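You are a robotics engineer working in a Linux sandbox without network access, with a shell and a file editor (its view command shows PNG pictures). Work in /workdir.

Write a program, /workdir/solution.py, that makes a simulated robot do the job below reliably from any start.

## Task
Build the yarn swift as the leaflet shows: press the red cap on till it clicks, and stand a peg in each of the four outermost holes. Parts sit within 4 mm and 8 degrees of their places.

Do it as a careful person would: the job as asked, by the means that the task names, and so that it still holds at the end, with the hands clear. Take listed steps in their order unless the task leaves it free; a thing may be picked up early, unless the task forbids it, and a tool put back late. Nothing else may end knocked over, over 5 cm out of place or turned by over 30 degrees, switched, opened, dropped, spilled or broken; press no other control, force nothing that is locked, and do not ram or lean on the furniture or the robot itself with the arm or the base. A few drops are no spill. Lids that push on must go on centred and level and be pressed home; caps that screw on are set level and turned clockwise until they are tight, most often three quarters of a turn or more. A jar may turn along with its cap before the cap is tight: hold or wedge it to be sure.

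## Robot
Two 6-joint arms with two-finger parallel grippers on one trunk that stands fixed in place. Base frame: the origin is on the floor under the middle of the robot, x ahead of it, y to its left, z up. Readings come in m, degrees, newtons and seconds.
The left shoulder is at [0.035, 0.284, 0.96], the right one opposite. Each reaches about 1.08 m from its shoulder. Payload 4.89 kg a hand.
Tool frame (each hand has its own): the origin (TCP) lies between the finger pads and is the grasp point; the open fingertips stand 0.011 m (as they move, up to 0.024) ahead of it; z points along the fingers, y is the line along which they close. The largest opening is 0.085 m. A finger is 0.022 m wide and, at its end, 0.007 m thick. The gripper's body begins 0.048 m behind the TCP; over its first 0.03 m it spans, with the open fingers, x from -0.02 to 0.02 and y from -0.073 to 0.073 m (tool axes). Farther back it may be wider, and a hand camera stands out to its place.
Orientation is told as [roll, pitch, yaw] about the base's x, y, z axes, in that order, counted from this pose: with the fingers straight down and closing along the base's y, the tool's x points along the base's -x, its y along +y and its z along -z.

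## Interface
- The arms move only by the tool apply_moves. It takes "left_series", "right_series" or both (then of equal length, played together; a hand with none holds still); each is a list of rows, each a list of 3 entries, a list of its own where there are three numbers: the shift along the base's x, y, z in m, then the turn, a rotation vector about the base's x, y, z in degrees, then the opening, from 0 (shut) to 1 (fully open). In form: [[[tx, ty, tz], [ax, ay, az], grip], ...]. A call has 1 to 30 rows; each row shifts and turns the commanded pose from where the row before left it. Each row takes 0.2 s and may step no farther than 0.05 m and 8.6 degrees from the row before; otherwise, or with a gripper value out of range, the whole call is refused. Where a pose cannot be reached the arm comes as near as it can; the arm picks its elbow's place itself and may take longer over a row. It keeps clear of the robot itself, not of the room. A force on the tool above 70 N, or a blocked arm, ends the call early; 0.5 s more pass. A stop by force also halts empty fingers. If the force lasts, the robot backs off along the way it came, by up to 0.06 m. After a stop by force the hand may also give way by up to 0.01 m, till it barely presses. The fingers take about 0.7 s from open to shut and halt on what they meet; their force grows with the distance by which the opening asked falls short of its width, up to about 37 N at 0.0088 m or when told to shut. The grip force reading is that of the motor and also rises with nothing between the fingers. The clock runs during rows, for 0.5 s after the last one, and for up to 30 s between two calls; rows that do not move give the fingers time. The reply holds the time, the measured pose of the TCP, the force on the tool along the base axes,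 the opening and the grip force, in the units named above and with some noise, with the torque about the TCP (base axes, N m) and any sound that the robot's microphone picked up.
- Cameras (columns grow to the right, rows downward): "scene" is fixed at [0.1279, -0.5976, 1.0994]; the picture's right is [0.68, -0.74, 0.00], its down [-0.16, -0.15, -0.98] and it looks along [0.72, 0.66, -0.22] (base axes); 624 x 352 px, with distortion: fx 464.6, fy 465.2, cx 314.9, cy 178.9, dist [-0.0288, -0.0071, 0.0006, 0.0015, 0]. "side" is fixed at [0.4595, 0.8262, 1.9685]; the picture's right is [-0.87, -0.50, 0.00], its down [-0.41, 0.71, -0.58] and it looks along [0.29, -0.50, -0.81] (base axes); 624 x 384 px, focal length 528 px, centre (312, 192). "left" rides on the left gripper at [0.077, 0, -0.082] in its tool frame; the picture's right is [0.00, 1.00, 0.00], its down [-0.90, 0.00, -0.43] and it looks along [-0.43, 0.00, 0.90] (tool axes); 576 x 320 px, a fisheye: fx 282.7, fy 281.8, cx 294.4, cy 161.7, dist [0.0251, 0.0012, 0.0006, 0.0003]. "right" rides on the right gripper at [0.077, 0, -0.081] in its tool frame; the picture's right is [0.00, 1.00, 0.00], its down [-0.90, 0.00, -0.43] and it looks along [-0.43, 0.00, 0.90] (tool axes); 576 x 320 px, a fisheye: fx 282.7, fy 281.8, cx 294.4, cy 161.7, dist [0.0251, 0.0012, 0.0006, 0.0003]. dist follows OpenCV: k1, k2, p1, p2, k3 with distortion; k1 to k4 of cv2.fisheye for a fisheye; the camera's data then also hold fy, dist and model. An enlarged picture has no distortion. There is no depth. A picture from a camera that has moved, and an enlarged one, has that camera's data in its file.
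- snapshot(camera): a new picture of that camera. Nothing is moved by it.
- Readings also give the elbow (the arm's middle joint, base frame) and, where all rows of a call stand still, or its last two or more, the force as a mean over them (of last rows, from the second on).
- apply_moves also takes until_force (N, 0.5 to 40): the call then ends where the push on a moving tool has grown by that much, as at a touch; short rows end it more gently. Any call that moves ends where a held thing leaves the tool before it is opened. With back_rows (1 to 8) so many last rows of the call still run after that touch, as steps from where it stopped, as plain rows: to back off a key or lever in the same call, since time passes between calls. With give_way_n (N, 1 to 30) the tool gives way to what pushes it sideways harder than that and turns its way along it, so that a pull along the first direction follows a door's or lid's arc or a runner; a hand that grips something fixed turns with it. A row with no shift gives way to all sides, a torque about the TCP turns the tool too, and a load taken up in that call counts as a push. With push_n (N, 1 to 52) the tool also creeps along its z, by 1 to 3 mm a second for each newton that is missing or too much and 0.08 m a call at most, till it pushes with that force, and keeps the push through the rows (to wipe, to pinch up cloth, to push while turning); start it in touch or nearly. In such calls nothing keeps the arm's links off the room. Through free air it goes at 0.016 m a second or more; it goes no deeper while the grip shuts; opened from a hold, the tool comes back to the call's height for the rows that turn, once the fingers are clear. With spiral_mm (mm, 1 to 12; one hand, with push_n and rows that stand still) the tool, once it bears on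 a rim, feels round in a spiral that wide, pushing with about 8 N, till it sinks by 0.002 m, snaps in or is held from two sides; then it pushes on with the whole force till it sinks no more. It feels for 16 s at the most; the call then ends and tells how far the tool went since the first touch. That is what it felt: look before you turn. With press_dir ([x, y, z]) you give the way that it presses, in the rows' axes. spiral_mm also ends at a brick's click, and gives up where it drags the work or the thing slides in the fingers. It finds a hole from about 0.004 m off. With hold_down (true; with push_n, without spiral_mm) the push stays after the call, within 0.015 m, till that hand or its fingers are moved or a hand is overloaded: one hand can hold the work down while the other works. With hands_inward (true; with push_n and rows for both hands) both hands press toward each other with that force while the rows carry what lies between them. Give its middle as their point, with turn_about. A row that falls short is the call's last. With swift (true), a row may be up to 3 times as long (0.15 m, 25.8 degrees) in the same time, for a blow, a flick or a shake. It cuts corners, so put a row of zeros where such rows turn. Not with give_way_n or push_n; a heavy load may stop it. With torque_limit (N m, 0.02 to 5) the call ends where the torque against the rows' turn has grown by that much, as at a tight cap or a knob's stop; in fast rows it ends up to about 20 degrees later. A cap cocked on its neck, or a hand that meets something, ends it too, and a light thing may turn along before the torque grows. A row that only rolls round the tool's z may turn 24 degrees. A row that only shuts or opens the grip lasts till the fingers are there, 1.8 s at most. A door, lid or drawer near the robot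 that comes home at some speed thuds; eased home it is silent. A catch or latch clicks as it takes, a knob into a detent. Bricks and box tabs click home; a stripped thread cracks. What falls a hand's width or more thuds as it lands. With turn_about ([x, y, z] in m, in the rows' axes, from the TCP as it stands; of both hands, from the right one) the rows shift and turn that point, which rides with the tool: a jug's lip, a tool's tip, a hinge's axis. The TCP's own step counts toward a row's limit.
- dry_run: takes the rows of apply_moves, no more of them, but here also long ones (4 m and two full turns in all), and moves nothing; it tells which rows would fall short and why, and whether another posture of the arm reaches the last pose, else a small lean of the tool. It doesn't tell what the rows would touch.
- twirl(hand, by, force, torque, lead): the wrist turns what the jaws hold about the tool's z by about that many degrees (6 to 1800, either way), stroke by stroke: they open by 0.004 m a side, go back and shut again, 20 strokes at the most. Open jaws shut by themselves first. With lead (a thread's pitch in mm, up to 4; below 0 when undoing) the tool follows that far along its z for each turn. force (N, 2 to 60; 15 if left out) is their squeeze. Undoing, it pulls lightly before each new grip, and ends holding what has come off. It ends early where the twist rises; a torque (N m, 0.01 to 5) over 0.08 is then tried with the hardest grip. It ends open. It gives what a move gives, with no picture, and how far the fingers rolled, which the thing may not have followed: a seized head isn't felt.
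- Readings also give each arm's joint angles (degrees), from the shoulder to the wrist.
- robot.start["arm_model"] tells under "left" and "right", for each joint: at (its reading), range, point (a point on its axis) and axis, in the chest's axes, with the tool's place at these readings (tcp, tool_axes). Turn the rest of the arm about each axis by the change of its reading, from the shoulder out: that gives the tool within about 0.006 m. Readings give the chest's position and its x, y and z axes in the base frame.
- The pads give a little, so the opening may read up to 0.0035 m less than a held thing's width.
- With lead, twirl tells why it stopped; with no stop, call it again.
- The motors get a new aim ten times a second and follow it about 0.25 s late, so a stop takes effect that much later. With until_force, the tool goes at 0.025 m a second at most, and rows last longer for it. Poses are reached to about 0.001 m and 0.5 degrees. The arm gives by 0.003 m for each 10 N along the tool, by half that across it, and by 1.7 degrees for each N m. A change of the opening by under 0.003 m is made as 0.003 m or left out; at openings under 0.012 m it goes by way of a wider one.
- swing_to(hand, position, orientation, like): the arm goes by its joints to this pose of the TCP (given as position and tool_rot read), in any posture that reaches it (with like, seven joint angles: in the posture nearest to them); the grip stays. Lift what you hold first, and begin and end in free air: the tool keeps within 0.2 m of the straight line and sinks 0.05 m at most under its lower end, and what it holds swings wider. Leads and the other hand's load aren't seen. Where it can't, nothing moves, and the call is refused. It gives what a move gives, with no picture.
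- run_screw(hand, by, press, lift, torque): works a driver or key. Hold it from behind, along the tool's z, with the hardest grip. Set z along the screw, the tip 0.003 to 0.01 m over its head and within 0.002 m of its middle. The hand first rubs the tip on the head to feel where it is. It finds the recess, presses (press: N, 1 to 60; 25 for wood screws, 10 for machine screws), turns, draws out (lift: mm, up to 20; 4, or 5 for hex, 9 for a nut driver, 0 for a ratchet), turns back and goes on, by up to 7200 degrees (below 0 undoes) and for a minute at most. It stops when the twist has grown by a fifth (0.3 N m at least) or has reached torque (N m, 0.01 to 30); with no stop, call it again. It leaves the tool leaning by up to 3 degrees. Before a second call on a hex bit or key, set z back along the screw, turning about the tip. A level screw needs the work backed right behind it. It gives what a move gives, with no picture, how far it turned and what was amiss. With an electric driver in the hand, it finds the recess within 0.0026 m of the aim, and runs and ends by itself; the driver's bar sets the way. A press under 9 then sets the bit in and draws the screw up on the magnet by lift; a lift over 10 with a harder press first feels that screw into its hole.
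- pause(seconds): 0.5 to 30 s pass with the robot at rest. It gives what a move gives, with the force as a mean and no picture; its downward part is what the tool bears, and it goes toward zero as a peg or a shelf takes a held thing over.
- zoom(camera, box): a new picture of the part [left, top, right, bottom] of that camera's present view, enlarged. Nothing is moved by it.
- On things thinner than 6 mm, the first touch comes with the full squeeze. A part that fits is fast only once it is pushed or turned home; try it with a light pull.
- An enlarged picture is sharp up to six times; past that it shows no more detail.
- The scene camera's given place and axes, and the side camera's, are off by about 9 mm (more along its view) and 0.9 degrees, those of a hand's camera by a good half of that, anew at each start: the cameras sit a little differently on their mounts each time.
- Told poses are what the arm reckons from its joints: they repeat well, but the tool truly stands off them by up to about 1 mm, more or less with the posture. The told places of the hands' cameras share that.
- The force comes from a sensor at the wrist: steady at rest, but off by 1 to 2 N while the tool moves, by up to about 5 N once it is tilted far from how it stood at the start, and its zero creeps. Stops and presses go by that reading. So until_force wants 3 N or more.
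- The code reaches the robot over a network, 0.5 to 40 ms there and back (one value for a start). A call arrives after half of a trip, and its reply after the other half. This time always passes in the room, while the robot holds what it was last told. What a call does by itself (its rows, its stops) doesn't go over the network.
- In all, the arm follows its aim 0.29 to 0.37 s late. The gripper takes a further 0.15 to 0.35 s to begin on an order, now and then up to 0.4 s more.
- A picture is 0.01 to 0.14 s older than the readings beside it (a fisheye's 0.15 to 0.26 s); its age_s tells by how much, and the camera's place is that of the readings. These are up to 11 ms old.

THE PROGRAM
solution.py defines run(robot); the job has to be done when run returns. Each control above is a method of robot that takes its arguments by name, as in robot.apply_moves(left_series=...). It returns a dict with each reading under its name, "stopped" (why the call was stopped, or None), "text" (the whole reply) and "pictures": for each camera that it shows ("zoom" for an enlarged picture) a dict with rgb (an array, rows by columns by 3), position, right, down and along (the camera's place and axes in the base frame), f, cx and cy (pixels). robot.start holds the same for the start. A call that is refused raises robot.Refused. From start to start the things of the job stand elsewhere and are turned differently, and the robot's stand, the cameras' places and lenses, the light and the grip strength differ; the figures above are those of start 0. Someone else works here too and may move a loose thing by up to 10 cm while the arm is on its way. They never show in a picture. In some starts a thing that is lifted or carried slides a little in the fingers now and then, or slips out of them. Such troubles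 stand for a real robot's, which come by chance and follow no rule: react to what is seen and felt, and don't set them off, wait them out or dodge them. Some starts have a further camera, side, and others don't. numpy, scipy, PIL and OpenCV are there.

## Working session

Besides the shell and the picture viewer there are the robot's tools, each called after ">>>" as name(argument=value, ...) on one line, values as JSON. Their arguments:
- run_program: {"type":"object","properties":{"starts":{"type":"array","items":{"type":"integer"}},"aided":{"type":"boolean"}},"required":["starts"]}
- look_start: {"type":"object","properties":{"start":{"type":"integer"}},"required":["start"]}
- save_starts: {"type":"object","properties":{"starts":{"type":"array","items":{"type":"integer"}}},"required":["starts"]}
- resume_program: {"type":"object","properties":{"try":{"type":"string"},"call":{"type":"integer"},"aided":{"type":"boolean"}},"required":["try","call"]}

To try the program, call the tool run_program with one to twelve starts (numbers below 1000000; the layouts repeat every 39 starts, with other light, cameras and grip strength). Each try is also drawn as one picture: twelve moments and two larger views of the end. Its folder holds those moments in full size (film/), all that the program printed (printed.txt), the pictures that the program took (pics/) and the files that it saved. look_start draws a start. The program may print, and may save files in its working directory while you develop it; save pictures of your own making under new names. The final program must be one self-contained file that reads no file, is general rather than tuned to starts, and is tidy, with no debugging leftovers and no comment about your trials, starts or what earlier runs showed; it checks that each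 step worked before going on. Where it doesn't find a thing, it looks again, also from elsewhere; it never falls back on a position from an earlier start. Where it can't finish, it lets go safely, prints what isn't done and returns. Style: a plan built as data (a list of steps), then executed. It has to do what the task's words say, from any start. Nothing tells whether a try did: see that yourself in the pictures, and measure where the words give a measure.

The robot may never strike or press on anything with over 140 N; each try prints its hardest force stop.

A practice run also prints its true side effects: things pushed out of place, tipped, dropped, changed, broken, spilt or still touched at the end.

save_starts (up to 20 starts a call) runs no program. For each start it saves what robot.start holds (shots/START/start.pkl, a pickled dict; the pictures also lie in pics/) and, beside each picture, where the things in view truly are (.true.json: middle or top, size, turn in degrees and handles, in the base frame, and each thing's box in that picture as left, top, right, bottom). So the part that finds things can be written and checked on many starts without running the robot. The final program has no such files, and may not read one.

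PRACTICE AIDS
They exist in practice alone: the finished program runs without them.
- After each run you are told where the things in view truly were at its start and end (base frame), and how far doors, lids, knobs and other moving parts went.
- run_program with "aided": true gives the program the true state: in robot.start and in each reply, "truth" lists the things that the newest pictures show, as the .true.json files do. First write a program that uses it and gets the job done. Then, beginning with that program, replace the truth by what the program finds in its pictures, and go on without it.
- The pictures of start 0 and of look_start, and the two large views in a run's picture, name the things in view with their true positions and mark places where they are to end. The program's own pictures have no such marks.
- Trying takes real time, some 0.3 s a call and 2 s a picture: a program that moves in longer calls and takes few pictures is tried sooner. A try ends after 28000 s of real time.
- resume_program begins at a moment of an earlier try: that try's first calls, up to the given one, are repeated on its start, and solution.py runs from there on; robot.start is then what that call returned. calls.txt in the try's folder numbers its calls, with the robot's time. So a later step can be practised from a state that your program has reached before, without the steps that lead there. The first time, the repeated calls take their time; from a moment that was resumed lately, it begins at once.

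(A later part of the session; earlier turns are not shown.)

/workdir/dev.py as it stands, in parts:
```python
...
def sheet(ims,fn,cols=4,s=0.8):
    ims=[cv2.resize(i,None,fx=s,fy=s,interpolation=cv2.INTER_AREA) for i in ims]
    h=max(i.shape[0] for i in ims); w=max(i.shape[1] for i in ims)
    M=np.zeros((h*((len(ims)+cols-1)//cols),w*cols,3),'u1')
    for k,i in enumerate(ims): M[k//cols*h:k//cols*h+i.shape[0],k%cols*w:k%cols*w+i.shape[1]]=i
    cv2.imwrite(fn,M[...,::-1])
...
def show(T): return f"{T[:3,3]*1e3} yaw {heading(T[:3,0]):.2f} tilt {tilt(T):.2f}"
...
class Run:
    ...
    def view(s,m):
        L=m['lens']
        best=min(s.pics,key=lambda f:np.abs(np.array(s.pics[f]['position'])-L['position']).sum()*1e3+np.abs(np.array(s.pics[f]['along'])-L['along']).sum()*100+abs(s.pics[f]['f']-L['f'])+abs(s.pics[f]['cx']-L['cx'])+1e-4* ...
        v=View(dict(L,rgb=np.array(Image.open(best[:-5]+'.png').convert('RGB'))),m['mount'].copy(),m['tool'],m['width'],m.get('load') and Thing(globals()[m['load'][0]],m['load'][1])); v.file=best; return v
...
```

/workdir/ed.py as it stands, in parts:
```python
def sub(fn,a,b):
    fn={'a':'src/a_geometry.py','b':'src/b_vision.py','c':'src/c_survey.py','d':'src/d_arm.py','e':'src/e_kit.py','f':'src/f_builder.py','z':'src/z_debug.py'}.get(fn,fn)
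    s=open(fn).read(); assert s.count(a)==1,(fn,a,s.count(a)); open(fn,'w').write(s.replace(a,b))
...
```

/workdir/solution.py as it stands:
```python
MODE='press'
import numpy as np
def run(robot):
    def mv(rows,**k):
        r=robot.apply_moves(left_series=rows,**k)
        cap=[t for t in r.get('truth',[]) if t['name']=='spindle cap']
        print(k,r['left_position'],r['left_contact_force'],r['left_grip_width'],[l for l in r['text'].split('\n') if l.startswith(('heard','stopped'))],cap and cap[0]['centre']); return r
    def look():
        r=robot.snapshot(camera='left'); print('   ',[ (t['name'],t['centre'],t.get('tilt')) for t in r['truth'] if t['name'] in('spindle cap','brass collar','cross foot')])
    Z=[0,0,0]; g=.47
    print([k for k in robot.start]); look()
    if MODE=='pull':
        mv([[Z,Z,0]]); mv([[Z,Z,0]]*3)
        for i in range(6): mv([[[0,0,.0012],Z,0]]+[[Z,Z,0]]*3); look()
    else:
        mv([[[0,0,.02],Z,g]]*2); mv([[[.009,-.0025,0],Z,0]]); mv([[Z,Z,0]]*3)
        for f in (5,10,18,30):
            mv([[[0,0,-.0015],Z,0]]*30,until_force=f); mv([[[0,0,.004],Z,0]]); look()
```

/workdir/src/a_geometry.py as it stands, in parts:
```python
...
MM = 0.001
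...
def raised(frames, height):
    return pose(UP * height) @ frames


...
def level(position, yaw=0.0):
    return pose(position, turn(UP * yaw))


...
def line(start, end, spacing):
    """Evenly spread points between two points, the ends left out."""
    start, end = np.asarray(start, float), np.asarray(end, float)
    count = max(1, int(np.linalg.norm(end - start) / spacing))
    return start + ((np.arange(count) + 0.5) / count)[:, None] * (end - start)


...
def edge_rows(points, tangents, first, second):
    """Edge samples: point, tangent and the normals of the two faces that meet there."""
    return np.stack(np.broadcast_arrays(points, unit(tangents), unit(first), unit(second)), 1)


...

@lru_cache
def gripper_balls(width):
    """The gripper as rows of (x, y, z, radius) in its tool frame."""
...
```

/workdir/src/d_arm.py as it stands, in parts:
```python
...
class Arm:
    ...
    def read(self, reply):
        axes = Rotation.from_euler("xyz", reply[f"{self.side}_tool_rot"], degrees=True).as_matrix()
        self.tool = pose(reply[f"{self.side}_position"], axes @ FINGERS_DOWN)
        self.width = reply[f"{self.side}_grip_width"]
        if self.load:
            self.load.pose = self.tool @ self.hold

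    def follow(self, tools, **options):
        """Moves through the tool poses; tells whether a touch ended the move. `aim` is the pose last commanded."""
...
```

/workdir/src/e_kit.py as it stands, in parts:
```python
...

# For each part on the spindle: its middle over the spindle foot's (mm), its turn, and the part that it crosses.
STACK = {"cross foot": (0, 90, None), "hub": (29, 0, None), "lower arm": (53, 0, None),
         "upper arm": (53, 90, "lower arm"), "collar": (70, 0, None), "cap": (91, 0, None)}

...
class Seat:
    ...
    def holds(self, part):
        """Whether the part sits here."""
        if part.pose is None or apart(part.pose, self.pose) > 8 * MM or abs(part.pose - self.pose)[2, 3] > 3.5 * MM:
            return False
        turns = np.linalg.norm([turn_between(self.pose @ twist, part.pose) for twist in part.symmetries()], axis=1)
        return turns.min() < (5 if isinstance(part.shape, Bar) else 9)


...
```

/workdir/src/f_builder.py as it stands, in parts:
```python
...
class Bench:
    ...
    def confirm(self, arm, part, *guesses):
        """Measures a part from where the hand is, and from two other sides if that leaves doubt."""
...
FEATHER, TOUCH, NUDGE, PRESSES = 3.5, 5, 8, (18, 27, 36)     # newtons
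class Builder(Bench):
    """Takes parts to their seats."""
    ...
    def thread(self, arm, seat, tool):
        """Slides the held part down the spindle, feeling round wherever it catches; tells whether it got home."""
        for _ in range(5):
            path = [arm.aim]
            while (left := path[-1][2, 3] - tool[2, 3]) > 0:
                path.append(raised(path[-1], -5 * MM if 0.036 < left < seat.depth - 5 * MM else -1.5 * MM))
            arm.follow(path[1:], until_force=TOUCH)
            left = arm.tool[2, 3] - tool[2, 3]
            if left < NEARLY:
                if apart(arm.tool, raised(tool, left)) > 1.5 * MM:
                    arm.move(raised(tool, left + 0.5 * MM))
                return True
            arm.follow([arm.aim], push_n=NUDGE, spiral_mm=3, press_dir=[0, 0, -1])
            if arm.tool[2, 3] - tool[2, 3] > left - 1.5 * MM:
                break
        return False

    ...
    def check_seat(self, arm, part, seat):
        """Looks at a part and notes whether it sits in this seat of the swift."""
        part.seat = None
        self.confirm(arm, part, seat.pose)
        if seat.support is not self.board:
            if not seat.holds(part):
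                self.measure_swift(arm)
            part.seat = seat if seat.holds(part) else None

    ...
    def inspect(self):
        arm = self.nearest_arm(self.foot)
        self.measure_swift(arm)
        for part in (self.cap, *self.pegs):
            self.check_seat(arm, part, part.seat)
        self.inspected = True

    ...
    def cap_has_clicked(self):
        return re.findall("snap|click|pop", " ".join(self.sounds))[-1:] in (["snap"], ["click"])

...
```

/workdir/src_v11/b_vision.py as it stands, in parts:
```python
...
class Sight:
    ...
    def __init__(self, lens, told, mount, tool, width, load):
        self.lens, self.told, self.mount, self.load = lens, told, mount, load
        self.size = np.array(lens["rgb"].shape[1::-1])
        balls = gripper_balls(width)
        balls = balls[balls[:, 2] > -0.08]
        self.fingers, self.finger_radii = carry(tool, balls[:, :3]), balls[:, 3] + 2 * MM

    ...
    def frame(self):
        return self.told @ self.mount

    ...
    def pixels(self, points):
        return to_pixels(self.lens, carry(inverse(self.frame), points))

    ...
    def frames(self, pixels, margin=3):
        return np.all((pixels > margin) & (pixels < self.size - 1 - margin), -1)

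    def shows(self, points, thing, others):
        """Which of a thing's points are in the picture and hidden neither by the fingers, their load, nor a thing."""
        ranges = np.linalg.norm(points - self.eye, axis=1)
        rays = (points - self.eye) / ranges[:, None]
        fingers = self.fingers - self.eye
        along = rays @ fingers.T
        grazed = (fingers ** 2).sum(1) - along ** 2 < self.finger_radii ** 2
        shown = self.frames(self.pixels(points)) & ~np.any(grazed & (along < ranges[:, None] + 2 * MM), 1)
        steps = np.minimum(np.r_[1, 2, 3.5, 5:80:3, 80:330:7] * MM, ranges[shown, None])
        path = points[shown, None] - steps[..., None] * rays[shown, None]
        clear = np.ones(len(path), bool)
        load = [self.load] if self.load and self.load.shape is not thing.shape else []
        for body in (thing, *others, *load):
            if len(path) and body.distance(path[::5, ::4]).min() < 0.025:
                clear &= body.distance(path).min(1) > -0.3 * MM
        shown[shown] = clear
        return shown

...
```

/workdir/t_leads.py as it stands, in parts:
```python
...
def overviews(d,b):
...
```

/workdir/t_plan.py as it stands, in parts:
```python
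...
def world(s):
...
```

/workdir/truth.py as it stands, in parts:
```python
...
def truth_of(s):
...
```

```bash
cd /workdir && cat src/z_debug.py build.py ed.py dev.py t_leads.py t_stat.py ctx.sh show.py; ls runs; ls runs/012_start16 | head -30
```

```text
# ================= DEV ONLY =================
import pickle as _pk, time as _time, traceback as _tb
np.set_printoptions(precision=2, suppress=True, linewidth=200)
class _D: f=None; fits=[]; npic=0; t=0; truth=[]; b=None; ncall=0; t0=_time.time()
def _log(*a):
    _D.f.write(f"[{_D.t:6.1f} #{_D.ncall}] "+" ".join(str(x) for x in a)+"\n"); _D.f.flush()
def _show(T): return f"{T[:3,3]*1e3} yaw {heading(T[:3,0]):.1f} tilt {tilt(T):.1f}"
def _tool(T): return f"{T[:3,3]*1e3} y{heading(np.cross(T[:3,1],UP)):.0f} l{np.degrees(np.arccos(np.clip(-T[2,2],-1,1)))*(1 if T[2,0]<0 else -1):.0f}"
_SH={id(v):k for k,v in list(globals().items()) if isinstance(v,(Bar,Round,Block))}
class _Proxy:
    def __init__(s,r): s._r=r; s.start=r.start; s.Refused=r.Refused
    def __getattr__(s,k):
        f=getattr(s._r,k)
        def g(**kw):
            _D.ncall+=1
            try: r=f(**kw)
            except s.Refused as e: _log('REFUSED',k,e); raise
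            _D.t=r.get('time',_D.t)
            if r.get('truth'): _D.truth=r['truth']
            for p in r.get('pictures',{}).values(): _D.npic+=1; p['n']=_D.ncall
            if k=='apply_moves':
                h='left' if 'left_series' in kw else 'right'
                extra=[l for l in r['text'].split('\n') if not l.startswith(('time','left','right','chest','truth'))]
                if r['stopped'] or extra or 'until_force' in kw or len(kw[h+'_series'])==1:
                    _log('   move',h,len(kw[h+'_series']),{a:b for a,b in kw.items() if 'series' not in a},np.array(r[h+'_position'])*1e3,'F',r[h+'_contact_force'],'T',r[h+'_wrist_torque'],'w',r[h+'_grip_width'],[e.replace('the force on the tool changed by as much as was asked; the commanded pose now lies on the row\'s line, as far along as the tool got','TOUCH') for e in extra])
            return r
        return g
def _vmeta(v): return dict(lens={k:x for k,x in v.lens.items() if k!='rgb'},mount=v.mount.copy(),tool=v._tool,width=v._width,load=v.load and (_SH[id(v.load.shape)],v.load.pose))
_vi=View.__init__
def _vinit(s,p,m,t,w,l): _vi(s,p,m,t,w,l); s._tool=t; s._width=w
View.__init__=_vinit
_fit=fit
def fit(views,shape,guess,spread,others=(),axes=np.eye(3)):
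    t=_time.time(); r=_fit(views,shape,guess,spread,others,axes)
    if spread is VIEW_SPREAD: return r
    tr=''
    if _D.truth:
        c=r.pose[:3,3]+(UP*.039 if shape is SPINDLE_FOOT else 0)
        n=min(_D.truth,key=lambda x:np.linalg.norm(c-x['centre'])); tr=f"| {n['name']} err {(c-n['centre'])*1e3} yaw {n['yaw']} tilt {n['tilt']}"
    _log(f"   fit{len(_D.fits)}",_SH[id(shape)],[v.lens['n'] for v in views],f"sup {r.support:.2f}",_show(r.pose),'d',(r.pose[:3,3]-guess[:3,3])@axes*1e3,turn_between(guess,r.pose)@axes,tr,f"{_time.time()-t:.1f}s")
    _D.fits.append(dict(views=[_vmeta(v) for v in views],shape=_SH[id(shape)],guess=guess,spread=spread,axes=axes,pose=r.pose,support=r.support,
        others=[(_SH.get(id(o.shape),(o.shape.length,o.shape.width,o.shape.height)),o.pose) for o in others]))
    return r
_cal=calibrate
def calibrate(views,thing,others):
    s=_cal(views,thing,others); _log('CAL',f"{s:.2f}",_show(thing.pose),views[0].mount[:3,3]*1e3,turn_between(np.eye(4),views[0].mount)); return s
def _wrap(name,fmt):
    f=getattr(Builder,name); owner=Builder if name in Builder.__dict__ else Bench
    def g(s,*a,**k):
        _D.b=s; _log(name.upper(),fmt(s,*a,**k))
        try: r=f(s,*a,**k)
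        except Setback as e: _log('  !!',name,e); raise
        if isinstance(r,(bool,np.bool_)): _log('  ->',name,r)
        return r
    setattr(owner,name,g)
_wrap('transfer',lambda s,w:f"{w.part.name} {w.arm.side} cost {w.cost:.1f} pick {_tool(w.part.pose@w.grasp)} seat {w.seat.pose[:3,3]*1e3} real {_time.time()-_D.t0:.0f}")
_wrap('find',lambda s,p:p.name); _wrap('survey',lambda s:''); _wrap('recover',lambda s,thorough:thorough); _wrap('pick',lambda s,w:''); _wrap('place',lambda s,a,w:''); _wrap('put_down',lambda s,a:'')
for _n in ('thread','plug','set_down'): _wrap(_n,lambda s,a,seat,tool:_tool(tool))
_wrap('measure_swift',lambda s,a:a.side); _wrap('follow_up',lambda s,p,g:p.name+' '+_show(g[0])); _wrap('confirm',lambda s,a,p,*g:p.name)
_wrap('check_seat',lambda s,a,p,seat:_show(seat.pose))
for _n in ('press_cap','align_rotor','inspect'): _wrap(_n,lambda s:'')
PLAN=[Step(s.aim,getattr(Builder,s.action.__name__) if s.action.__name__ in ('press_cap','align_rotor','inspect','survey') else s.action,s.is_done,s.details) for s in PLAN]
_run=run
def run(robot):
    _D.f=open('debug.txt','w')
    try: _run(_Proxy(robot))
    except Exception: print(_tb.format_exc()[-1500:]); _log(_tb.format_exc())
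    finally:
        if _D.b:
            for p in _D.b.parts.values(): _log('END',p.name,p.seat is not None,None if p.pose is None else _show(p.pose))
        _log('real',_time.time()-_D.t0); _pk.dump(_D.fits,open('fits.pkl','wb'))
import glob,sys
fs=sorted(glob.glob('/workdir/src/[a-f]_*.py'))+([] if 'final' in sys.argv else ['/workdir/src/z_debug.py'])
open('/workdir/solution.py','w').write(''.join(open(f).read() for f in fs))
def sub(fn,a,b):
    fn={'a':'src/a_geometry.py','b':'src/b_vision.py','c':'src/c_survey.py','d':'src/d_arm.py','e':'src/e_kit.py','f':'src/f_builder.py','z':'src/z_debug.py'}.get(fn,fn)
    s=open(fn).read(); assert s.count(a)==1,(fn,a,s.count(a)); open(fn,'w').write(s.replace(a,b))
def swap(fn,first,after,new):
    """replace from `first` up to (not including) `after`"""
    fn={'a':'src/a_geometry.py','b':'src/b_vision.py','c':'src/c_survey.py','d':'src/d_arm.py','e':'src/e_kit.py','f':'src/f_builder.py','z':'src/z_debug.py'}.get(fn,fn)
    s=open(fn).read(); assert s.count(first)==1,(first,s.count(first)); a=s.index(first); b=s.index(after,a+1) if after else len(s); open(fn,'w').write(s[:a]+new+s[b:])
import glob,pickle,sys,time
for f in sorted(glob.glob('/workdir/src/[a-f]_*.py')): exec(compile(open(f).read(),f,'exec'))
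np.set_printoptions(precision=2,suppress=True,linewidth=170)
def draw(view,thing,others=(),img=None):
    im=view.lens['rgb'].copy() if img is None else img
    rows,out=view.edges(thing,others)
    if len(rows):
        px,n=view.trace(thing.pose,rows)
        off,cl=view.nearest_edges(px,n,3)
        for p,o,c in zip(px,off,cl):
            col=(0,255,0) if c>0 and abs(o)<0.8+0.15*view.pixels_per_mm(thing.pose[:3,3]) else (255,0,255)
            cv2.circle(im,(int(p[0]*16),int(p[1]*16)),20,col,-1,cv2.LINE_AA,4)
    return im
def sheet(ims,fn,cols=4,s=0.8):
    ims=[cv2.resize(i,None,fx=s,fy=s,interpolation=cv2.INTER_AREA) for i in ims]
    h=max(i.shape[0] for i in ims); w=max(i.shape[1] for i in ims)
    M=np.zeros((h*((len(ims)+cols-1)//cols),w*cols,3),'u1')
    for k,i in enumerate(ims): M[k//cols*h:k//cols*h+i.shape[0],k%cols*w:k%cols*w+i.shape[1]]=i
    cv2.imwrite(fn,M[...,::-1])
def oldview(p,mounts):
    h=p['cam']; st=p['state']
    return View(p,mounts[h],pose(st[h+'_position'],Rotation.from_euler('xyz',st[h+'_tool_rot'],degrees=True).as_matrix()@FINGERS_DOWN),st[h+'_grip_width'],None)
def show(T): return f"{T[:3,3]*1e3} yaw {heading(T[:3,0]):.2f} tilt {tilt(T):.2f}"
import os,json,re
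from PIL import Image
class Run:
    """Rebuilds the views and fits of a dev run."""
    def __init__(s,d):
        s.d=d if '/' in d else 'runs/'+d; s.fits=pickle.load(open(s.d+'/fits.pkl','rb')); s.pics={}
        for f in sorted(glob.glob(s.d+'/pics/*.json')):
            if 'true' not in f: s.pics[f]=json.load(open(f))
    def view(s,m):
        L=m['lens']
        best=min(s.pics,key=lambda f:np.abs(np.array(s.pics[f]['position'])-L['position']).sum()*1e3+np.abs(np.array(s.pics[f]['along'])-L['along']).sum()*100+abs(s.pics[f]['f']-L['f'])+abs(s.pics[f]['cx']-L['cx'])+1e-4*abs(int(os.path.basename(f).split('_')[0])-L['n']))
        v=View(dict(L,rgb=np.array(Image.open(best[:-5]+'.png').convert('RGB'))),m['mount'].copy(),m['tool'],m['width'],m.get('load') and Thing(globals()[m['load'][0]],m['load'][1])); v.file=best; return v
    def fit(s,i):
        f=s.fits[i]; sh=lambda k: globals()[k] if isinstance(k,str) else Block(*k)
        return dict(views=[s.view(m) for m in f['views']],shape=sh(f['shape']),guess=f['guess'],spread=f['spread'],others=[Thing(sh(k),p) for k,p in f['others']],axes=f['axes'])
    def draw(s,i):
        a=s.fit(i); return [draw(v,Thing(a['shape'],s.fits[i]['pose']),a['others']) for v in a['views']]
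exec(open('t_plan.py').read().split("if __name__")[0])
def overviews(d,b):
    fits=pickle.load(open(d+'/fits.pkl','rb')); out=[]
    files=[f for f in sorted(glob.glob(d+'/pics/*.json')) if re.search(r'/0(?!00)\d\d_(left|right)\.json',f)][:6]
    ms=[pose(np.array(a.split(),float)*MM,turn(np.array(c.split(),float))) for a,c in re.findall(r'CAL .* tilt \S+ \[(.*)\] \[(.*)\]',open(d+'/debug.txt').read())]
    mounts=dict(right=ms[0],left=ms[1])
    for f in files:
        L=json.load(open(f)); L['rgb']=np.array(Image.open(f[:-5]+'.png').convert('RGB')); h='left' if 'left' in f else 'right'
        arm=[a for a in b.arms if a.side==h][0]
        out.append(View(L,mounts[h],told_frame(L)@inverse(arm.camera),0.085,None))
    return out
for d in sys.argv[1:]:
    s=int(d.split('start')[1]); b=world(s%39); T={n:p.pose for n,p in b.parts.items()}; b.fixtures=[]
    b.maps=Survey(overviews('runs/'+d,b),.749)
    for p in b.parts.values(): p.pose=None
    line_=[]
    for n,p in b.parts.items():
        t=time.time(); L=b.leads(p); same=[m for m,q in b.parts.items() if q.pose is None and (q.colour,q.span)==(p.colour,p.span)]
        for i,g in enumerate(L):
            m=min(same,key=lambda m:np.linalg.norm((T[m]-g[0])[:2,3])); e=np.linalg.norm((T[m]-g[0])[:2,3])*1e3
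            if e<15: break
        else: i=-1; m=same[0]
        b.parts[m].pose=T[m]; line_.append(f"{n[:5]}:{i}/{len(L)} {e:.0f}")
    print(s,' | '.join(line_),f"{time.time()-t:.1f}s")
import re,sys,glob,collections,numpy as np
for d in sorted(sum((glob.glob(f'runs/{a}*') for a in sys.argv[1:]),[]),key=lambda d:(d[5:8],int(d.split('start')[1]))):
    L=open(d+'/debug.txt').read().split('\n'); E=collections.defaultdict(list); side=None; part=None; ev=[]
    for l in L:
        m=re.search(r'MEASURE_SWIFT (\w+)',l)
        if m: side=m[1]
        m=re.search(r'SPINDLE_FOOT \[\d+, \d+\].*err \[([^\]]*)\]',l)
        if m and side: E[side].append(np.array(m[1].split(),float))
        m=re.search(r'TRANSFER (.*?) (left|right)',l)
        if m: part=m[1]
        if 'spiral_mm' in l: ev.append('S:'+part)
        if "3.5}" in l and 'TOUCH' in l: ev.append('P:'+part)
        if re.search(r'-> (thread|plug|set_down) False',l): ev.append('FAIL:'+part)
        if 'heard: pop' in l: ev.append('POP')
        if 'heard: thud' in l: ev.append('thud')
        if 'ALIGN' in l: ev.append('ALIGN')
    cal=[float(x) for x in re.findall(r'CAL [\d.]+ \[.* ([\d.]+) *\] yaw','\n'.join(L))]
    print(d[5:],'cal z',np.round(np.array(cal)-763,1),' '.join(f"{k[0]} {np.round(np.mean(v,0),1)}" for k,v in sorted(E.items())),ev, L[-2].split()[-1][:4])
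#!/bin/bash
# ctx.sh run pattern before after
grep -B${3:-4} -A${4:-1} -E "$2" runs/$1/debug.txt | grep -v "!! transfer" | sed -e 's/  */ /g' -e "s/'until_force'/uf/; s/, 'spiral_mm': 3, 'press_dir': \[0, 0, -1\]//; s/the commanded pose is now the measured one//; s/stopped in row/stop/" | cut -c1-${5:-230}
exec(open('dev.py').read())
r=Run(sys.argv[1]); ims=[]
for i in sys.argv[2:]:
    if i.startswith('r'): ims+=[v.lens['rgb'] for v in r.fit(int(i[1:]))['views']]
    else: ims+=r.draw(int(i))
sheet(ims,'tmp/show.png',cols=min(3,len(ims)),s=0.8)
002_start0
003_start2
004_start0
005_start0
006_start0
007_start1
007_start12
007_start13
007_start15
007_start17
007_start19
007_start2
007_start3
007_start4
007_start5
007_start6
007_start9
008_start0
008_start1
008_start2
008_start5
009_start0
009_start5
010_start0
010_start5
011_start0
011_start1
011_start2
011_start3
011_start4
011_start5
011_start6
011_start7
012_start10
012_start11
012_start12
012_start13
012_start14
012_start15
012_start16
012_start17
012_start18
012_start19
012_start8
012_start9
013_start14
014_start14
calls.txt
debug.txt
film
film.png
fits.pkl
pics
printed.txt
solution.py
```

```bash
cd /workdir && python3 build.py && python3 t_stat.py 011 012; ls runs/012_start16/pics | head -30; grep -n "CAL" runs/012_start*/debug.txt | cut -c1-200
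```

```text
011_start0 cal z [1.4 0.5]  ['S:cross foot', 'S:upper arm', 'S:cap'] 1175
011_start1 cal z [-2.1  0.5]  ['S:cross foot', 'thud', 'thud'] 592.
011_start2 cal z [-0.3  0.5]  ['S:upper arm', 'S:cap'] 985.
011_start3 cal z [-2.6 -0.2]  ['S:lower arm', 'S:cap'] 1083
011_start4 cal z [ 1.7 -1.5]  ['S:cross foot', 'S:cap', 'S:peg 2', 'POP'] 1033
011_start5 cal z [ 0.2 -2.5]  ['S:hub', 'S:upper arm'] 1044
011_start6 cal z [0.1 1.3]  [] 1014
011_start7 cal z [-0.6 -0.7]  ['thud', 'S:lower arm', 'S:upper arm'] 957.
012_start8 cal z [-1.3  2.3] l [ 1.  -0.5  1.4] r [-0.6 -0.6 -0.4] ['S:cross foot', 'S:upper arm', 'P:peg 2'] 1072
012_start9 cal z [-1.   1.3] l [ 0.8 -0.4  1. ] r [-0.8 -2.2 -0.2] ['S:cross foot', 'S:lower arm'] 1051
012_start10 cal z [-0.3 -0.7] l [ 0.1  0.2 -0.7] r [ 0.4  1.2 -0.5] ['S:lower arm'] 1015
012_start11 cal z [ 1.1 -0.9] l [-1.3 -1.6 -0.9] r [-1.8  2.8  0.4] ['S:lower arm', 'S:upper arm'] 1043
012_start12 cal z [-2.9 -2.8] l [ 0.1  0.2 -2.7] r [ 0.2 -0.6 -2.7] ['S:lower arm', 'S:upper arm', 'ALIGN'] 1267
012_start13 cal z [-2.   0.9] l [-0.2 -0.5 -0.1] r [-0.6 -0.  -1.3] ['S:lower arm', 'S:upper arm'] 1130
012_start14 cal z [-0.3  0.4] l [-0.7 -0.2  0.2] r [-0.4  0.3 -0.2] ['S:cross foot', 'S:upper arm', 'P:peg 2'] 1018
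012_start15 cal z [-0.5  2.2] l [0.4 1.  1.7] r [ 1.1 -1.4  0.2] ['S:cross foot', 'S:upper arm'] 964.
012_start16 cal z [-5.8 -3.7] l [-0.6 -0.5 -3.6] r [-0.1 -1.3 -4.4] ['S:cross foot', 'S:hub', 'FAIL:hub', 'S:lower arm', 'P:peg 4', 'P:peg 4', 'P:peg 4', 'P:peg 4', 'P:peg 4', 'P:peg 4', 'P:peg 4', 'FAIL:peg 4', 'P:peg 4', 'P:peg 1'] 1263
012_start17 cal z [-2.4 -0.2] l [ 0.5 -2.3 -0.6] r [-0.9 -1.  -1.7] ['S:lower arm', 'S:upper arm'] 1024
012_start18 cal z [-1.4 -0.4] l [ 0.8 -0.5 -0.6] r [ 0.7 -0.5 -1. ] [] 1049
012_start19 cal z [0.1 0.2] l [-0.3 -0.6  0.2] r [-0.4  0.6 -0.1] ['S:upper arm', 'P:peg 3', 'P:peg 3'] 1090
000_left.json
000_left.png
000_right.json
000_right.png
000_scene.json
000_scene.png
000_side.json
000_side.png
003_left.json
003_left.png
006_left.json
006_left.png
008_left.json
008_left.png
012_right.json
012_right.png
014_right.json
014_right.png
016_right.json
016_right.png
019_zoom.json
019_zoom.png
021_zoom.json
021_zoom.png
024_zoom.json
024_zoom.png
026_zoom.json
026_zoom.png
029_zoom.json
029_zoom.png
runs/012_start10/debug.txt:10:[  38.6 #23] CAL 0.89 [835.07  46.27 762.7 ] yaw -45.0 tilt 0.2 [7.76 2.22 5.59] [ 0.04  0.45 -0.31]
runs/012_start10/debug.txt:18:[  58.9 #32] CAL 0.84 [835.15  45.33 762.26] yaw -45.0 tilt 0.2 [ 2.58 -3.42  0.11] [ 0.27 -0.11 -0.2 ]
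runs/012_start11/debug.txt:11:[  39.8 #24] CAL 0.83 [832.94  47.27 764.11] yaw -44.9 tilt 0.1 [ 1.81 -2.44  3.01] [ 0.27  0.32 -0.45]
runs/012_start11/debug.txt:19:[  62.0 #33] CAL 0.80 [833.79  43.18 762.14] yaw -44.9 tilt 0.1 [-3.52 -0.78  2.59] [ 0.04  0.43 -0.07]
runs/012_start12/debug.txt:10:[  35.3 #22] CAL 0.79 [835.24 -55.71 760.1 ] yaw -45.2 tilt 0.2 [ 3.73  2.56 -1.98] [-0.21 -0.26 -0.16]
runs/012_start12/debug.txt:18:[  58.4 #31] CAL 0.86 [835.13 -54.77 760.22] yaw -44.8 tilt 0.1 [-5.64 -0.88 -2.85] [ 0.3  -0.63 -0.04]
runs/012_start13/debug.txt:10:[  36.3 #22] CAL 0.79 [885.15  -4.35 761.  ] yaw -45.0 tilt 0.1 [-0.69 -1.   -5.34] [-0.12 -0.21  0.05]
runs/012_start13/debug.txt:18:[  60.0 #31] CAL 0.79 [884.15  -5.12 763.94] yaw -45.0 tilt 0.1 [  4.22  -3.72 -14.7 ] [ 0.37 -0.34  0.4 ]
runs/012_start14/debug.txt:10:[  34.0 #22] CAL 0.89 [835.02  45.32 762.74] yaw -45.0 tilt 0.1 [ 1.44 -0.88  1.57] [-0.29 -0.19  0.01]
runs/012_start14/debug.txt:18:[  54.2 #31] CAL 0.84 [834.63  44.69 763.37] yaw -45.0 tilt 0.1 [  3.81  -3.11 -11.86] [-0.18  0.09  0.26]
runs/012_start15/debug.txt:10:[  39.2 #23] CAL 0.87 [836.11  44.5  762.53] yaw -45.1 tilt 0.2 [ -1.11  -6.64 -11.39] [-0.11  0.02  0.21]
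runs/012_start15/debug.txt:18:[  60.0 #32] CAL 0.80 [835.11  45.87 765.22] yaw -44.9 tilt 0.1 [-2.67  0.86 -6.46] [-0.56  0.27 -0.11]
runs/012_start16/debug.txt:11:[  40.9 #24] CAL 0.77 [885.35  95.13 757.17] yaw -45.0 tilt 0.4 [  2.08  -3.34 -10.09] [-0.17 -0.39  0.18]
runs/012_start16/debug.txt:19:[  62.0 #33] CAL 0.81 [883.92  94.38 759.29] yaw -44.7 tilt 0.3 [-4.06 -4.26  3.08] [0.08 0.35 0.26]
runs/012_start17/debug.txt:10:[  33.2 #22] CAL 0.87 [834.81  44.41 760.59] yaw -45.1 tilt 0.1 [-0.36  0.34 -0.33] [-0.21  0.   -0.16]
runs/012_start17/debug.txt:18:[  53.8 #31] CAL 0.84 [835.4   42.94 762.84] yaw -45.0 tilt 0.1 [ 0.99 -0.01  2.05] [-0.33 -0.39 -0.13]
runs/012_start18/debug.txt:10:[  35.1 #22] CAL 0.76 [885.66  94.74 761.61] yaw -45.0 tilt 0.5 [-2.54  2.34 10.27] [ 0.34 -0.21  0.19]
runs/012_start18/debug.txt:18:[  54.6 #31] CAL 0.77 [885.7   94.74 762.58] yaw -44.9 tilt 0.4 [ 0.1   0.36 -0.77] [-0.29 -0.23  0.64]
runs/012_start19/debug.txt:10:[  36.4 #22] CAL 0.77 [884.65  -4.48 763.15] yaw -45.0 tilt 0.4 [ 3.01 -2.02 -2.49] [ 0.37 -0.25 -0.01]
runs/012_start19/debug.txt:18:[  60.1 #31] CAL 0.76 [884.72  -5.67 763.24] yaw -45.0 tilt 0.4 [-2.27  3.38 -3.47] [-0.02  0.42 -0.33]
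runs/012_start8/debug.txt:10:[  37.2 #22] CAL 0.82 [834.91  -5.43 761.72] yaw -44.8 tilt 0.3 [ 1.08  0.97 -0.33] [-0.01 -0.54 -0.37]
runs/012_start8/debug.txt:18:[  58.3 #31] CAL 0.82 [835.76  -5.5  765.31] yaw -45.1 tilt 0.2 [-6.93 -2.01  1.97] [ 0.43  0.22 -0.29]
runs/012_start9/debug.txt:10:[  35.5 #22] CAL 0.85 [834.75  43.54 762.04] yaw -45.1 tilt 0.4 [-3.33 -0.54  1.84] [ 0.25 -0.25 -0.42]
runs/012_start9/debug.txt:18:[  55.9 #31] CAL 0.83 [835.85  45.08 764.27] yaw -45.0 tilt 0.3 [-6.83 -2.06  2.08] [-0.05  0.56 -0.62]
```

```bash
cd /workdir && cat t_plan.py | head -40; cat truth.py | head -30; grep -A25 "TRANSFER cap" runs/012_start14/debug.txt | cut -c1-260
```

```text
exec(open('dev.py').read()); from truth import *
def world(s):
    class R: start=pickle.load(open(f'shots/{s}/start.pkl','rb'))
    b=Builder(R); T,sp=truth_of(s); b.height=.749
    b.board.pose=level((sp[0]+.005,sp[1],.7445)); b.foot.pose=level((*sp,.763),-45); k=0
    for t in T:
        n={'cross foot':'cross foot','swift hub':'hub','brass collar':'collar','spindle cap':'cap'}.get(t['name'])
        P=level(t['centre'],t['yaw'] if n=='cross foot' else 0)
        if t['name']=='swift arm': n='lower arm' if t['tilt']<90 else 'upper arm'
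        elif t['name']=='yarn peg': k+=1; n=f'peg {k}'
        elif n and t['tilt']>60: P=level(t['centre'],t['yaw'])@pose(0,LYING[0])
        elif n and t['tilt']>5: P=P@pose(0,turn([0,-t['tilt'],0]))
        if n: b.parts[n].pose=P
    b.find_all(); return b
def desc(T):
    z=T[:3,2]; l=np.degrees(np.arccos(-z[2])); return f"y{heading(np.cross(T[:3,1],UP)):.0f} l{l*(1 if T[2,0]<0 else -1):.0f}"
def fake(self,way):
    way.arm.load,way.arm.hold=way.part,inverse(way.grasp); way.twist=self.best_twist(way.arm,way.seat); way.arm.load=None
    a,b=way.part.pose@way.grasp,way.seat.pose@way.twist@way.grasp
    near=min((Thing(way.part.shape,way.seat.pose).distance(o.outline()).min(),o.name) for o in self.loose(way.part)) if self.loose(way.part) else (1,)
    if near[0]<0.02: print('      NEAR',near)
    print(f"   {way.part.name:10s} {way.arm.side[0]} cost {way.cost:.1f} pick {desc(a)} place {desc(b)} at {way.seat.pose[:2,3]} tcp {way.grasp[:3,3]*1e3} {'REST' if way.seat.support is self.board else ''} {time.time()-self.t:.1f}s"); self.t=time.time()
    way.part.pose=way.seat.pose@way.twist; way.part.seat=None if way.seat.support is self.board else way.seat
if __name__=='__main__':
  Builder.transfer=fake
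  for s in map(int,sys.argv[1:]):
    b=world(s); print(s,b.foot.pose[:2,3]); b.t=time.time()
    for st in PLAN[3:-2]:
        try:
            if st.action is Builder.press_cap: a,p=b.best_press(); print('   press',a.side,desc(p)); continue
            if st.action is Builder.align_rotor: w=b.best_way(b.rotor[0],b.rotor[0].pose@level(0,10),b.rotor[0].seat); print('   align',w.cost,w.arm and (w.arm.side,desc(b.rotor[0].pose@w.grasp),w.grasp[:3,3])); continue
            for _ in range(4):
                if not st.is_done(b,*st.details): st.action(b,*st.details)
        except Setback as e: print('   FAIL',st.aim,e)
import json,glob
def truth_of(s):
    things={}
    for f in glob.glob(f'shots/{s}/pics/*.true.json'):
        for t in json.load(open(f))['things']: things[(t['name'],tuple(t['centre']))]=t
    T=list(things.values())
    pegs=sorted([t['centre'] for t in T if t['name']=='yarn peg'],key=lambda c:c[1])
    sp=[round(pegs[-1][0]+0.01,3),round(pegs[-1][1]+0.225,3)]
    return T,sp
[ 370.5 #176] TRANSFER cap left cost 4.0 pick [705.5  -98.28 778.85] y45 l10 seat [834.93  45.35 853.95] real 580
[ 370.5 #176] MEASURE_SWIFT left
[ 383.6 #181]    fit77 SPINDLE_FOOT [179, 181] sup 0.86 [833.87  44.75 763.3 ] yaw -44.8 tilt 0.1 d [-0.33 -1.09  0.36] [0.   0.   0.12] | spindle foot err [-1.13 -0.25  0.3 ] yaw -45.0 tilt 0 1.1s
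[ 383.6 #181]    fit78 LOWER_ARM [179, 181] sup 0.96 [833.88  44.81 816.46] yaw -43.8 tilt 0.1 d [-0.11 -0.24  0.19] [0.   0.05 0.19] | swift arm err [-1.12 -0.19  0.46] yaw -44.0 tilt 0 0.9s
[ 383.6 #181]    fit79 UPPER_ARM [179, 181] sup 0.93 [834.18  44.49 816.27] yaw 46.1 tilt 0.2 d [0.14 0.02 0.14] [-0.    0.12 -0.15] | swift arm err [-0.82 -0.51  0.27] yaw -44.0 tilt 0 1.0s
[ 383.6 #181] PICK 
[ 387.7 #182]    move left 1 {} [793.2  80.3 956.5] F [0.5, 0.1, 0.1] T [-0.02, 0.07, -0.01] w 0.0404 []
[ 391.7 #183] CONFIRM cap
[ 391.7 #184]    fit80 CAP [184] sup 0.95 [708.08 -96.08 759.55] yaw -0.0 tilt 0.1 d [ 0.1  -0.25 -1.07] [ 0.12 -0.17 -0.  ] | spindle cap err [ 0.08 -0.08 -0.45] yaw -107.0 tilt 0 0.1s
[ 395.0 #185]    move left 12 {'until_force': 6} [705.5 -98.9 778.8] F [0.6, -0.3, 0.4] T [0.04, 0.09, 0.02] w 0.0404 []
[ 396.2 #186]    move left 1 {} [705.5 -98.9 778.7] F [0.5, -0.4, 0.3] T [0.07, 0.07, 0.02] w 0.026 []
[ 397.9 #187] PLACE 
[ 402.1 #189]    fit81 CAP [189] sup 0.86 [833.58  44.44 882.1 ] yaw -59.5 tilt 0.1 d [-0.06 -0.57 -0.09] [-0.05  0.06  0.01] | spindle cap err [-0.42 -0.56  0.1 ] yaw -166.0 tilt 0 0.1s
[ 402.1 #189]    fit82 CAP [189] sup 0.86 [833.57  44.43 882.1 ] yaw -59.5 tilt 0.1 d [-0.06 -0.58 -0.1 ] [-0.12  0.07  0.02] | spindle cap err [-0.43 -0.57  0.1 ] yaw -166.0 tilt 0 0.2s
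[ 402.1 #189]    fit83 SPINDLE_FOOT [189] sup 0.68 [834.01  44.74 763.24] yaw -44.8 tilt 0.0 d [ 0.1   0.09 -0.07] [0.01 0.   0.06] | spindle foot err [-0.99 -0.26  0.24] yaw -45.0 tilt 0 0.2s
[ 404.2 #190]    move left 4 {'until_force': 5} [830.3  46.  889.6] F [-0.1, -0.1, 0.6] T [0.02, 0.01, 0.01] w 0.026 []
[ 404.2 #190] THREAD [830.7   46.28 872.34] y-15 l10
[ 407.2 #191]    move left 12 {'until_force': 5} [830.3  46.1 872.7] F [0.5, -0.1, 2.7] T [0.04, 0.07, 0.01] w 0.026 []
[ 407.2 #191]   -> thread True
[ 408.5 #192]    move left 1 {} [830.6  46.1 871.2] F [0.8, 0.1, 0.1] T [-0.01, 0.11, 0.0] w 0.04 ['heard: snap']
[ 411.2 #194] CHECK_SEAT [834.06  44.79 854.24] yaw -44.8 tilt 0.0
[ 411.2 #194] CONFIRM cap
[ 411.2 #195]    fit84 CAP [195] sup 0.96 [833.82  44.56 854.86] yaw -59.5 tilt 0.1 d [0.12 0.06 0.25] [-0.25  0.09  0.  ] | spindle cap err [-0.18 -0.44 -0.14] yaw -166.0 tilt 0 0.2s
[ 411.2 #195] TRANSFER peg 1 left cost 1.9 pick [ 821.28 -177.69  810.71] y-30 l30 seat [938.14 152.63 861.46] real 659
[ 411.2 #195] MEASURE_SWIFT left
[ 421.6 #199]    fit85 SPINDLE_FOOT [197, 199] sup 0.87 [833.8   44.68 763.17] yaw -44.9 tilt 0.0 d [-0.1  -0.19 -0.06] [ 0.   -0.   -0.15] | spindle foot err [-1.2  -0.32  0.17] yaw -45.0 tilt 0 1.4s
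```

```bash
cd /workdir && python3 - <<'E'
from ed import *
sub('e','''"collar": (70, 0, None), "cap": (91, 0, None)}''','''"collar": (70, 0, None), "cap": (94, 0, None)}''')
sub('e','''# For each part on the spindle: its middle over the spindle foot's (mm), its turn, and the part that it crosses.''','''# For each part on the spindle: how high over the spindle foot it is let go (mm), its turn, and the part it crosses.''')
sub('e','''or abs(part.pose - self.pose)[2, 3] > 3.5 * MM:''','''or (part.pose - self.pose)[2, 3] > 3.5 * MM:''')
sub('f','''            path = [arm.aim]
            while (left := path[-1][2, 3] - tool[2, 3]) > 0:
                path.append(raised(path[-1], -5 * MM if 0.036 < left < seat.depth - 5 * MM else -1.5 * MM))
            arm.follow(path[1:], until_force=TOUCH)
''','''            left = arm.aim[2, 3] - tool[2, 3]
            heights = np.r_[0:0.033:1.5 * MM, 0.033:seat.depth - 8 * MM:5 * MM]
            heights = np.r_[heights, heights[-1] + 1.5 * MM:left:1.5 * MM]
            arm.follow([raised(arm.aim, height - left) for height in heights[heights < left - MM][::-1]], until_force=TOUCH)
''')
sub('f','''        for part in (self.cap, *self.pegs):
            self.check_seat(arm, part, part.seat)''','''        for peg in self.pegs:
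            self.check_seat(arm, peg, peg.seat)''')
sub('f','''        part.seat = None
        self.confirm(arm, part, seat.pose)
        if seat.support''','''        if part is self.cap and self.cap_has_clicked():
            part.seat = seat
            return
        part.seat = None
        self.confirm(arm, part, seat.pose)
        if seat.support''')
E
cat > t_fing.py <<'E'
exec(open('t_leads.py').read().split("for d in sys.argv")[0])
d='runs/012_start16'; b=world(16)
V=overviews(d,b)
ims=[]
for v in (V[0],V[4]):
    im=v.lens['rgb']
    for x0 in (130,350):
        ims.append(cv2.resize(im[200:320,x0:x0+110],None,fx=6,fy=6,interpolation=cv2.INTER_CUBIC))
sheet(ims,'tmp/show.png',cols=2,s=0.9)
E
python3 t_fing.py
```

```text
(no output)
```

View /workdir/tmp/show.png

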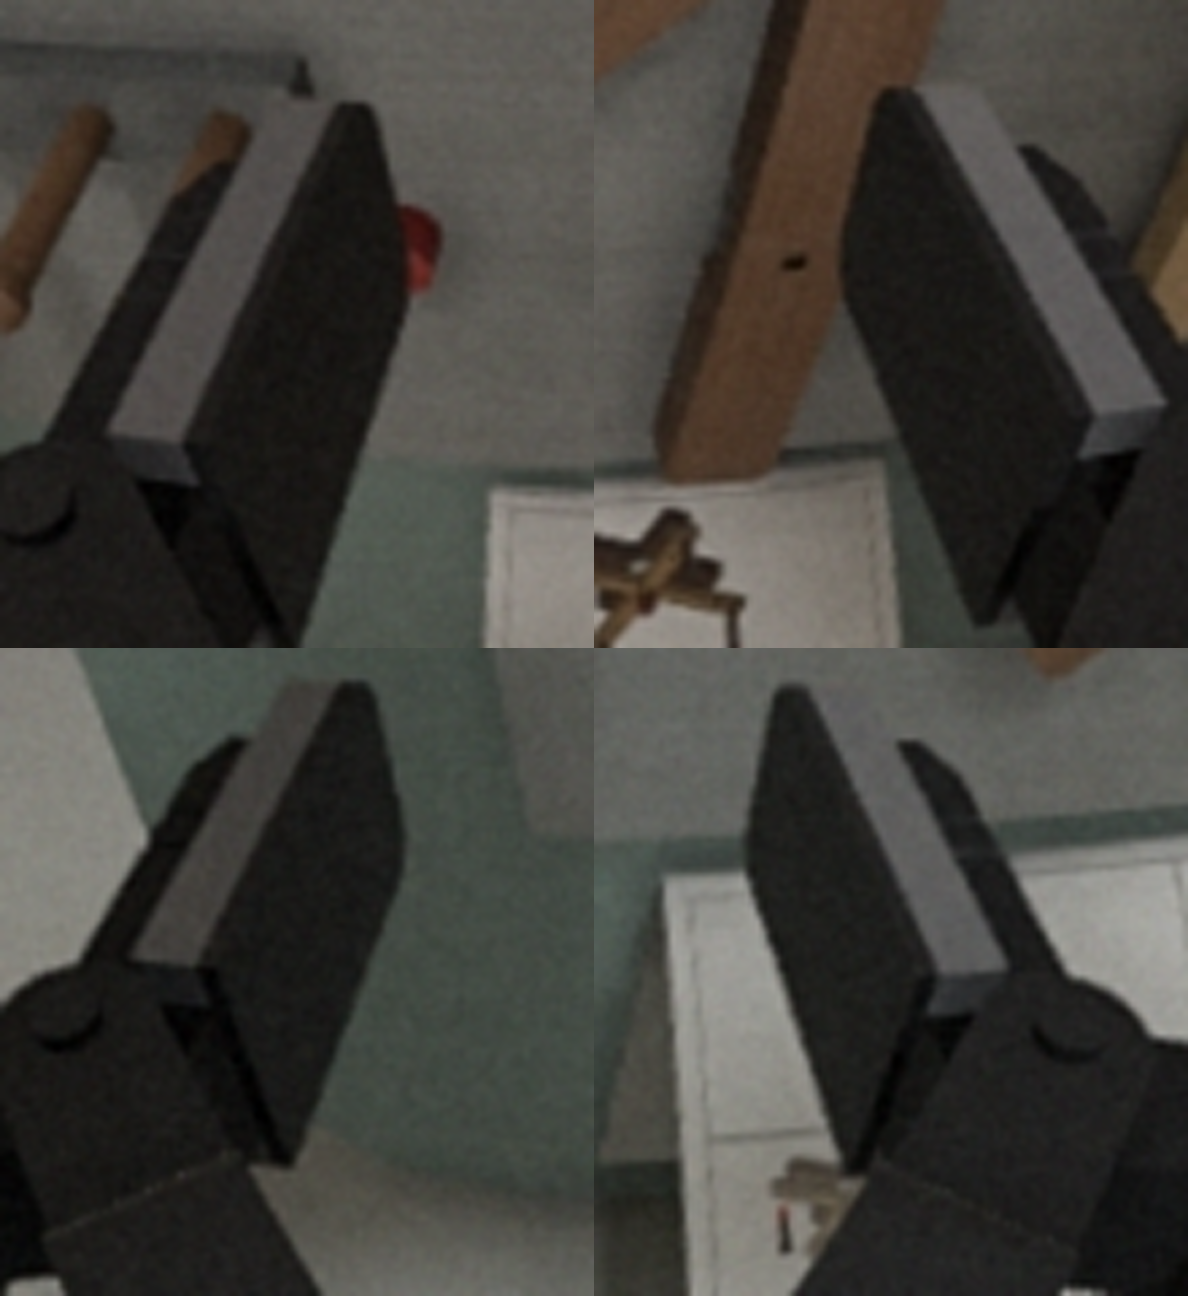

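```bash
cd /workdir && python3 - <<'E'
from ed import *
sub('a','''@lru_cache
def gripper_balls''','''class Pads:
    """The edges of the wide open fingertips as the hand's own camera sees them, in the tool frame."""

    def __init__(self, x=11, face=42.6, rubber=44.6, back=50, root=-26.5, tip=11):
        corners = np.array([(-x, face, root), (-x, face, tip), (x, face, tip), (x, rubber, tip), (x, rubber, root),
                            (x, back, root), (x, back, 0)]) * MM
        self.edges = np.concatenate([edge_rows(line(start, end, MM), end - start, (1, 0, -1), (1, 0, -1))
                                     for side in (corners, corners * (1, -1, 1)) for start, end in zip(side, side[1:])])

    def distance(self, points):
        return np.ones(points.shape[:-1])


@lru_cache
def gripper_balls''')
sub('b','''        shown = self.frames(self.pixels(points)) & ~np.any(grazed & (along < ranges[:, None] + 2 * MM), 1)
''','''        covered = np.any(grazed & (along < ranges[:, None] + 2 * MM), 1) & (not isinstance(thing.shape, Pads))
        shown = self.frames(self.pixels(points)) & ~covered
''')
sub('b','''        self.lens, self.told, self.mount, self.load = lens, told, mount, load
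''','''        self.lens, self.told, self.mount, self.tool, self.load = lens, told, mount, tool, load
''')
E
cat > t_fing.py <<'E'
exec(open('t_leads.py').read().split("for d in sys.argv")[0])
out={}
for d in sorted(glob.glob('runs/011_*')+glob.glob('runs/012_*')):
    s=int(d.split('start')[1]); 
    class R: start=pickle.load(open(f'shots/{s}/start.pkl','rb'))
    b=Builder(R); T,sp=truth_of(s); foot=level((*sp,.763),-45)
    V=overviews(d,b); r=Run(d)
    ncal=[int(x) for x in re.findall(r'#(\d+)\] CAL',open(d+'/debug.txt').read())]
    Z={}
    for f in r.fits:
        if f['shape']=='SPINDLE_FOOT' and len(f['views'])==1 and f['views'][0]['lens']['n']<=ncal[1] and f['spread'][0]==7:
            m=f['views'][0]; Z[m['lens']['n']]=r.view(m)
    for h in ('right','left'):
        ov=[v for v in V if (v.tool[1,3]<0)==(h=='right')]
        zs=[v for n,v in Z.items() if 'zoom' in v.file and (n<=ncal[0])==(h=='right')]
        out[s,h]=dict(foot=foot,old=ov[0].mount.copy(),ov=[(v.lens,v.tool,.085) for v in ov],zs=[(v.lens,v.tool,v._w if hasattr(v,'_w') else .085) for v in zs])
        print(s,h,len(ov),len(zs),end=' | ')
pickle.dump(out,open('tmp/cal.pkl','wb'))
E
python3 t_fing.py; ls -la tmp/cal.pkl
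```

```text
0 right 3 4 | 0 left 3 4 | 1 right 3 4 | 1 left 3 4 | 2 right 3 4 | 2 left 3 4 | 3 right 3 4 | 3 left 3 4 | 4 right 3 4 | 4 left 3 4 | 5 right 3 4 | 5 left 3 4 | 6 right 3 4 | 6 left 3 4 | 7 right 3 4 | 7 left 3 4 | 10 right 3 4 | 10 left 3 4 | 11 right 3 4 | 11 left 3 4 | 12 right 3 4 | 12 left 3 4 | 13 right 3 4 | 13 left 3 4 | 14 right 3 4 | 14 left 3 4 | 15 right 3 4 | 15 left 3 4 | 16 right 3 4 | 16 left 3 4 | 17 right 3 4 | 17 left 3 4 | 18 right 3 4 | 18 left 3 4 | 19 right 3 4 | 19 left 3 4 | 8 right 3 4 | 8 left 3 4 | 9 right 3 4 | 9 left 3 4 | -rw-r--r-- 1 agent agent 225769329 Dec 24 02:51 tmp/cal.pkl
```

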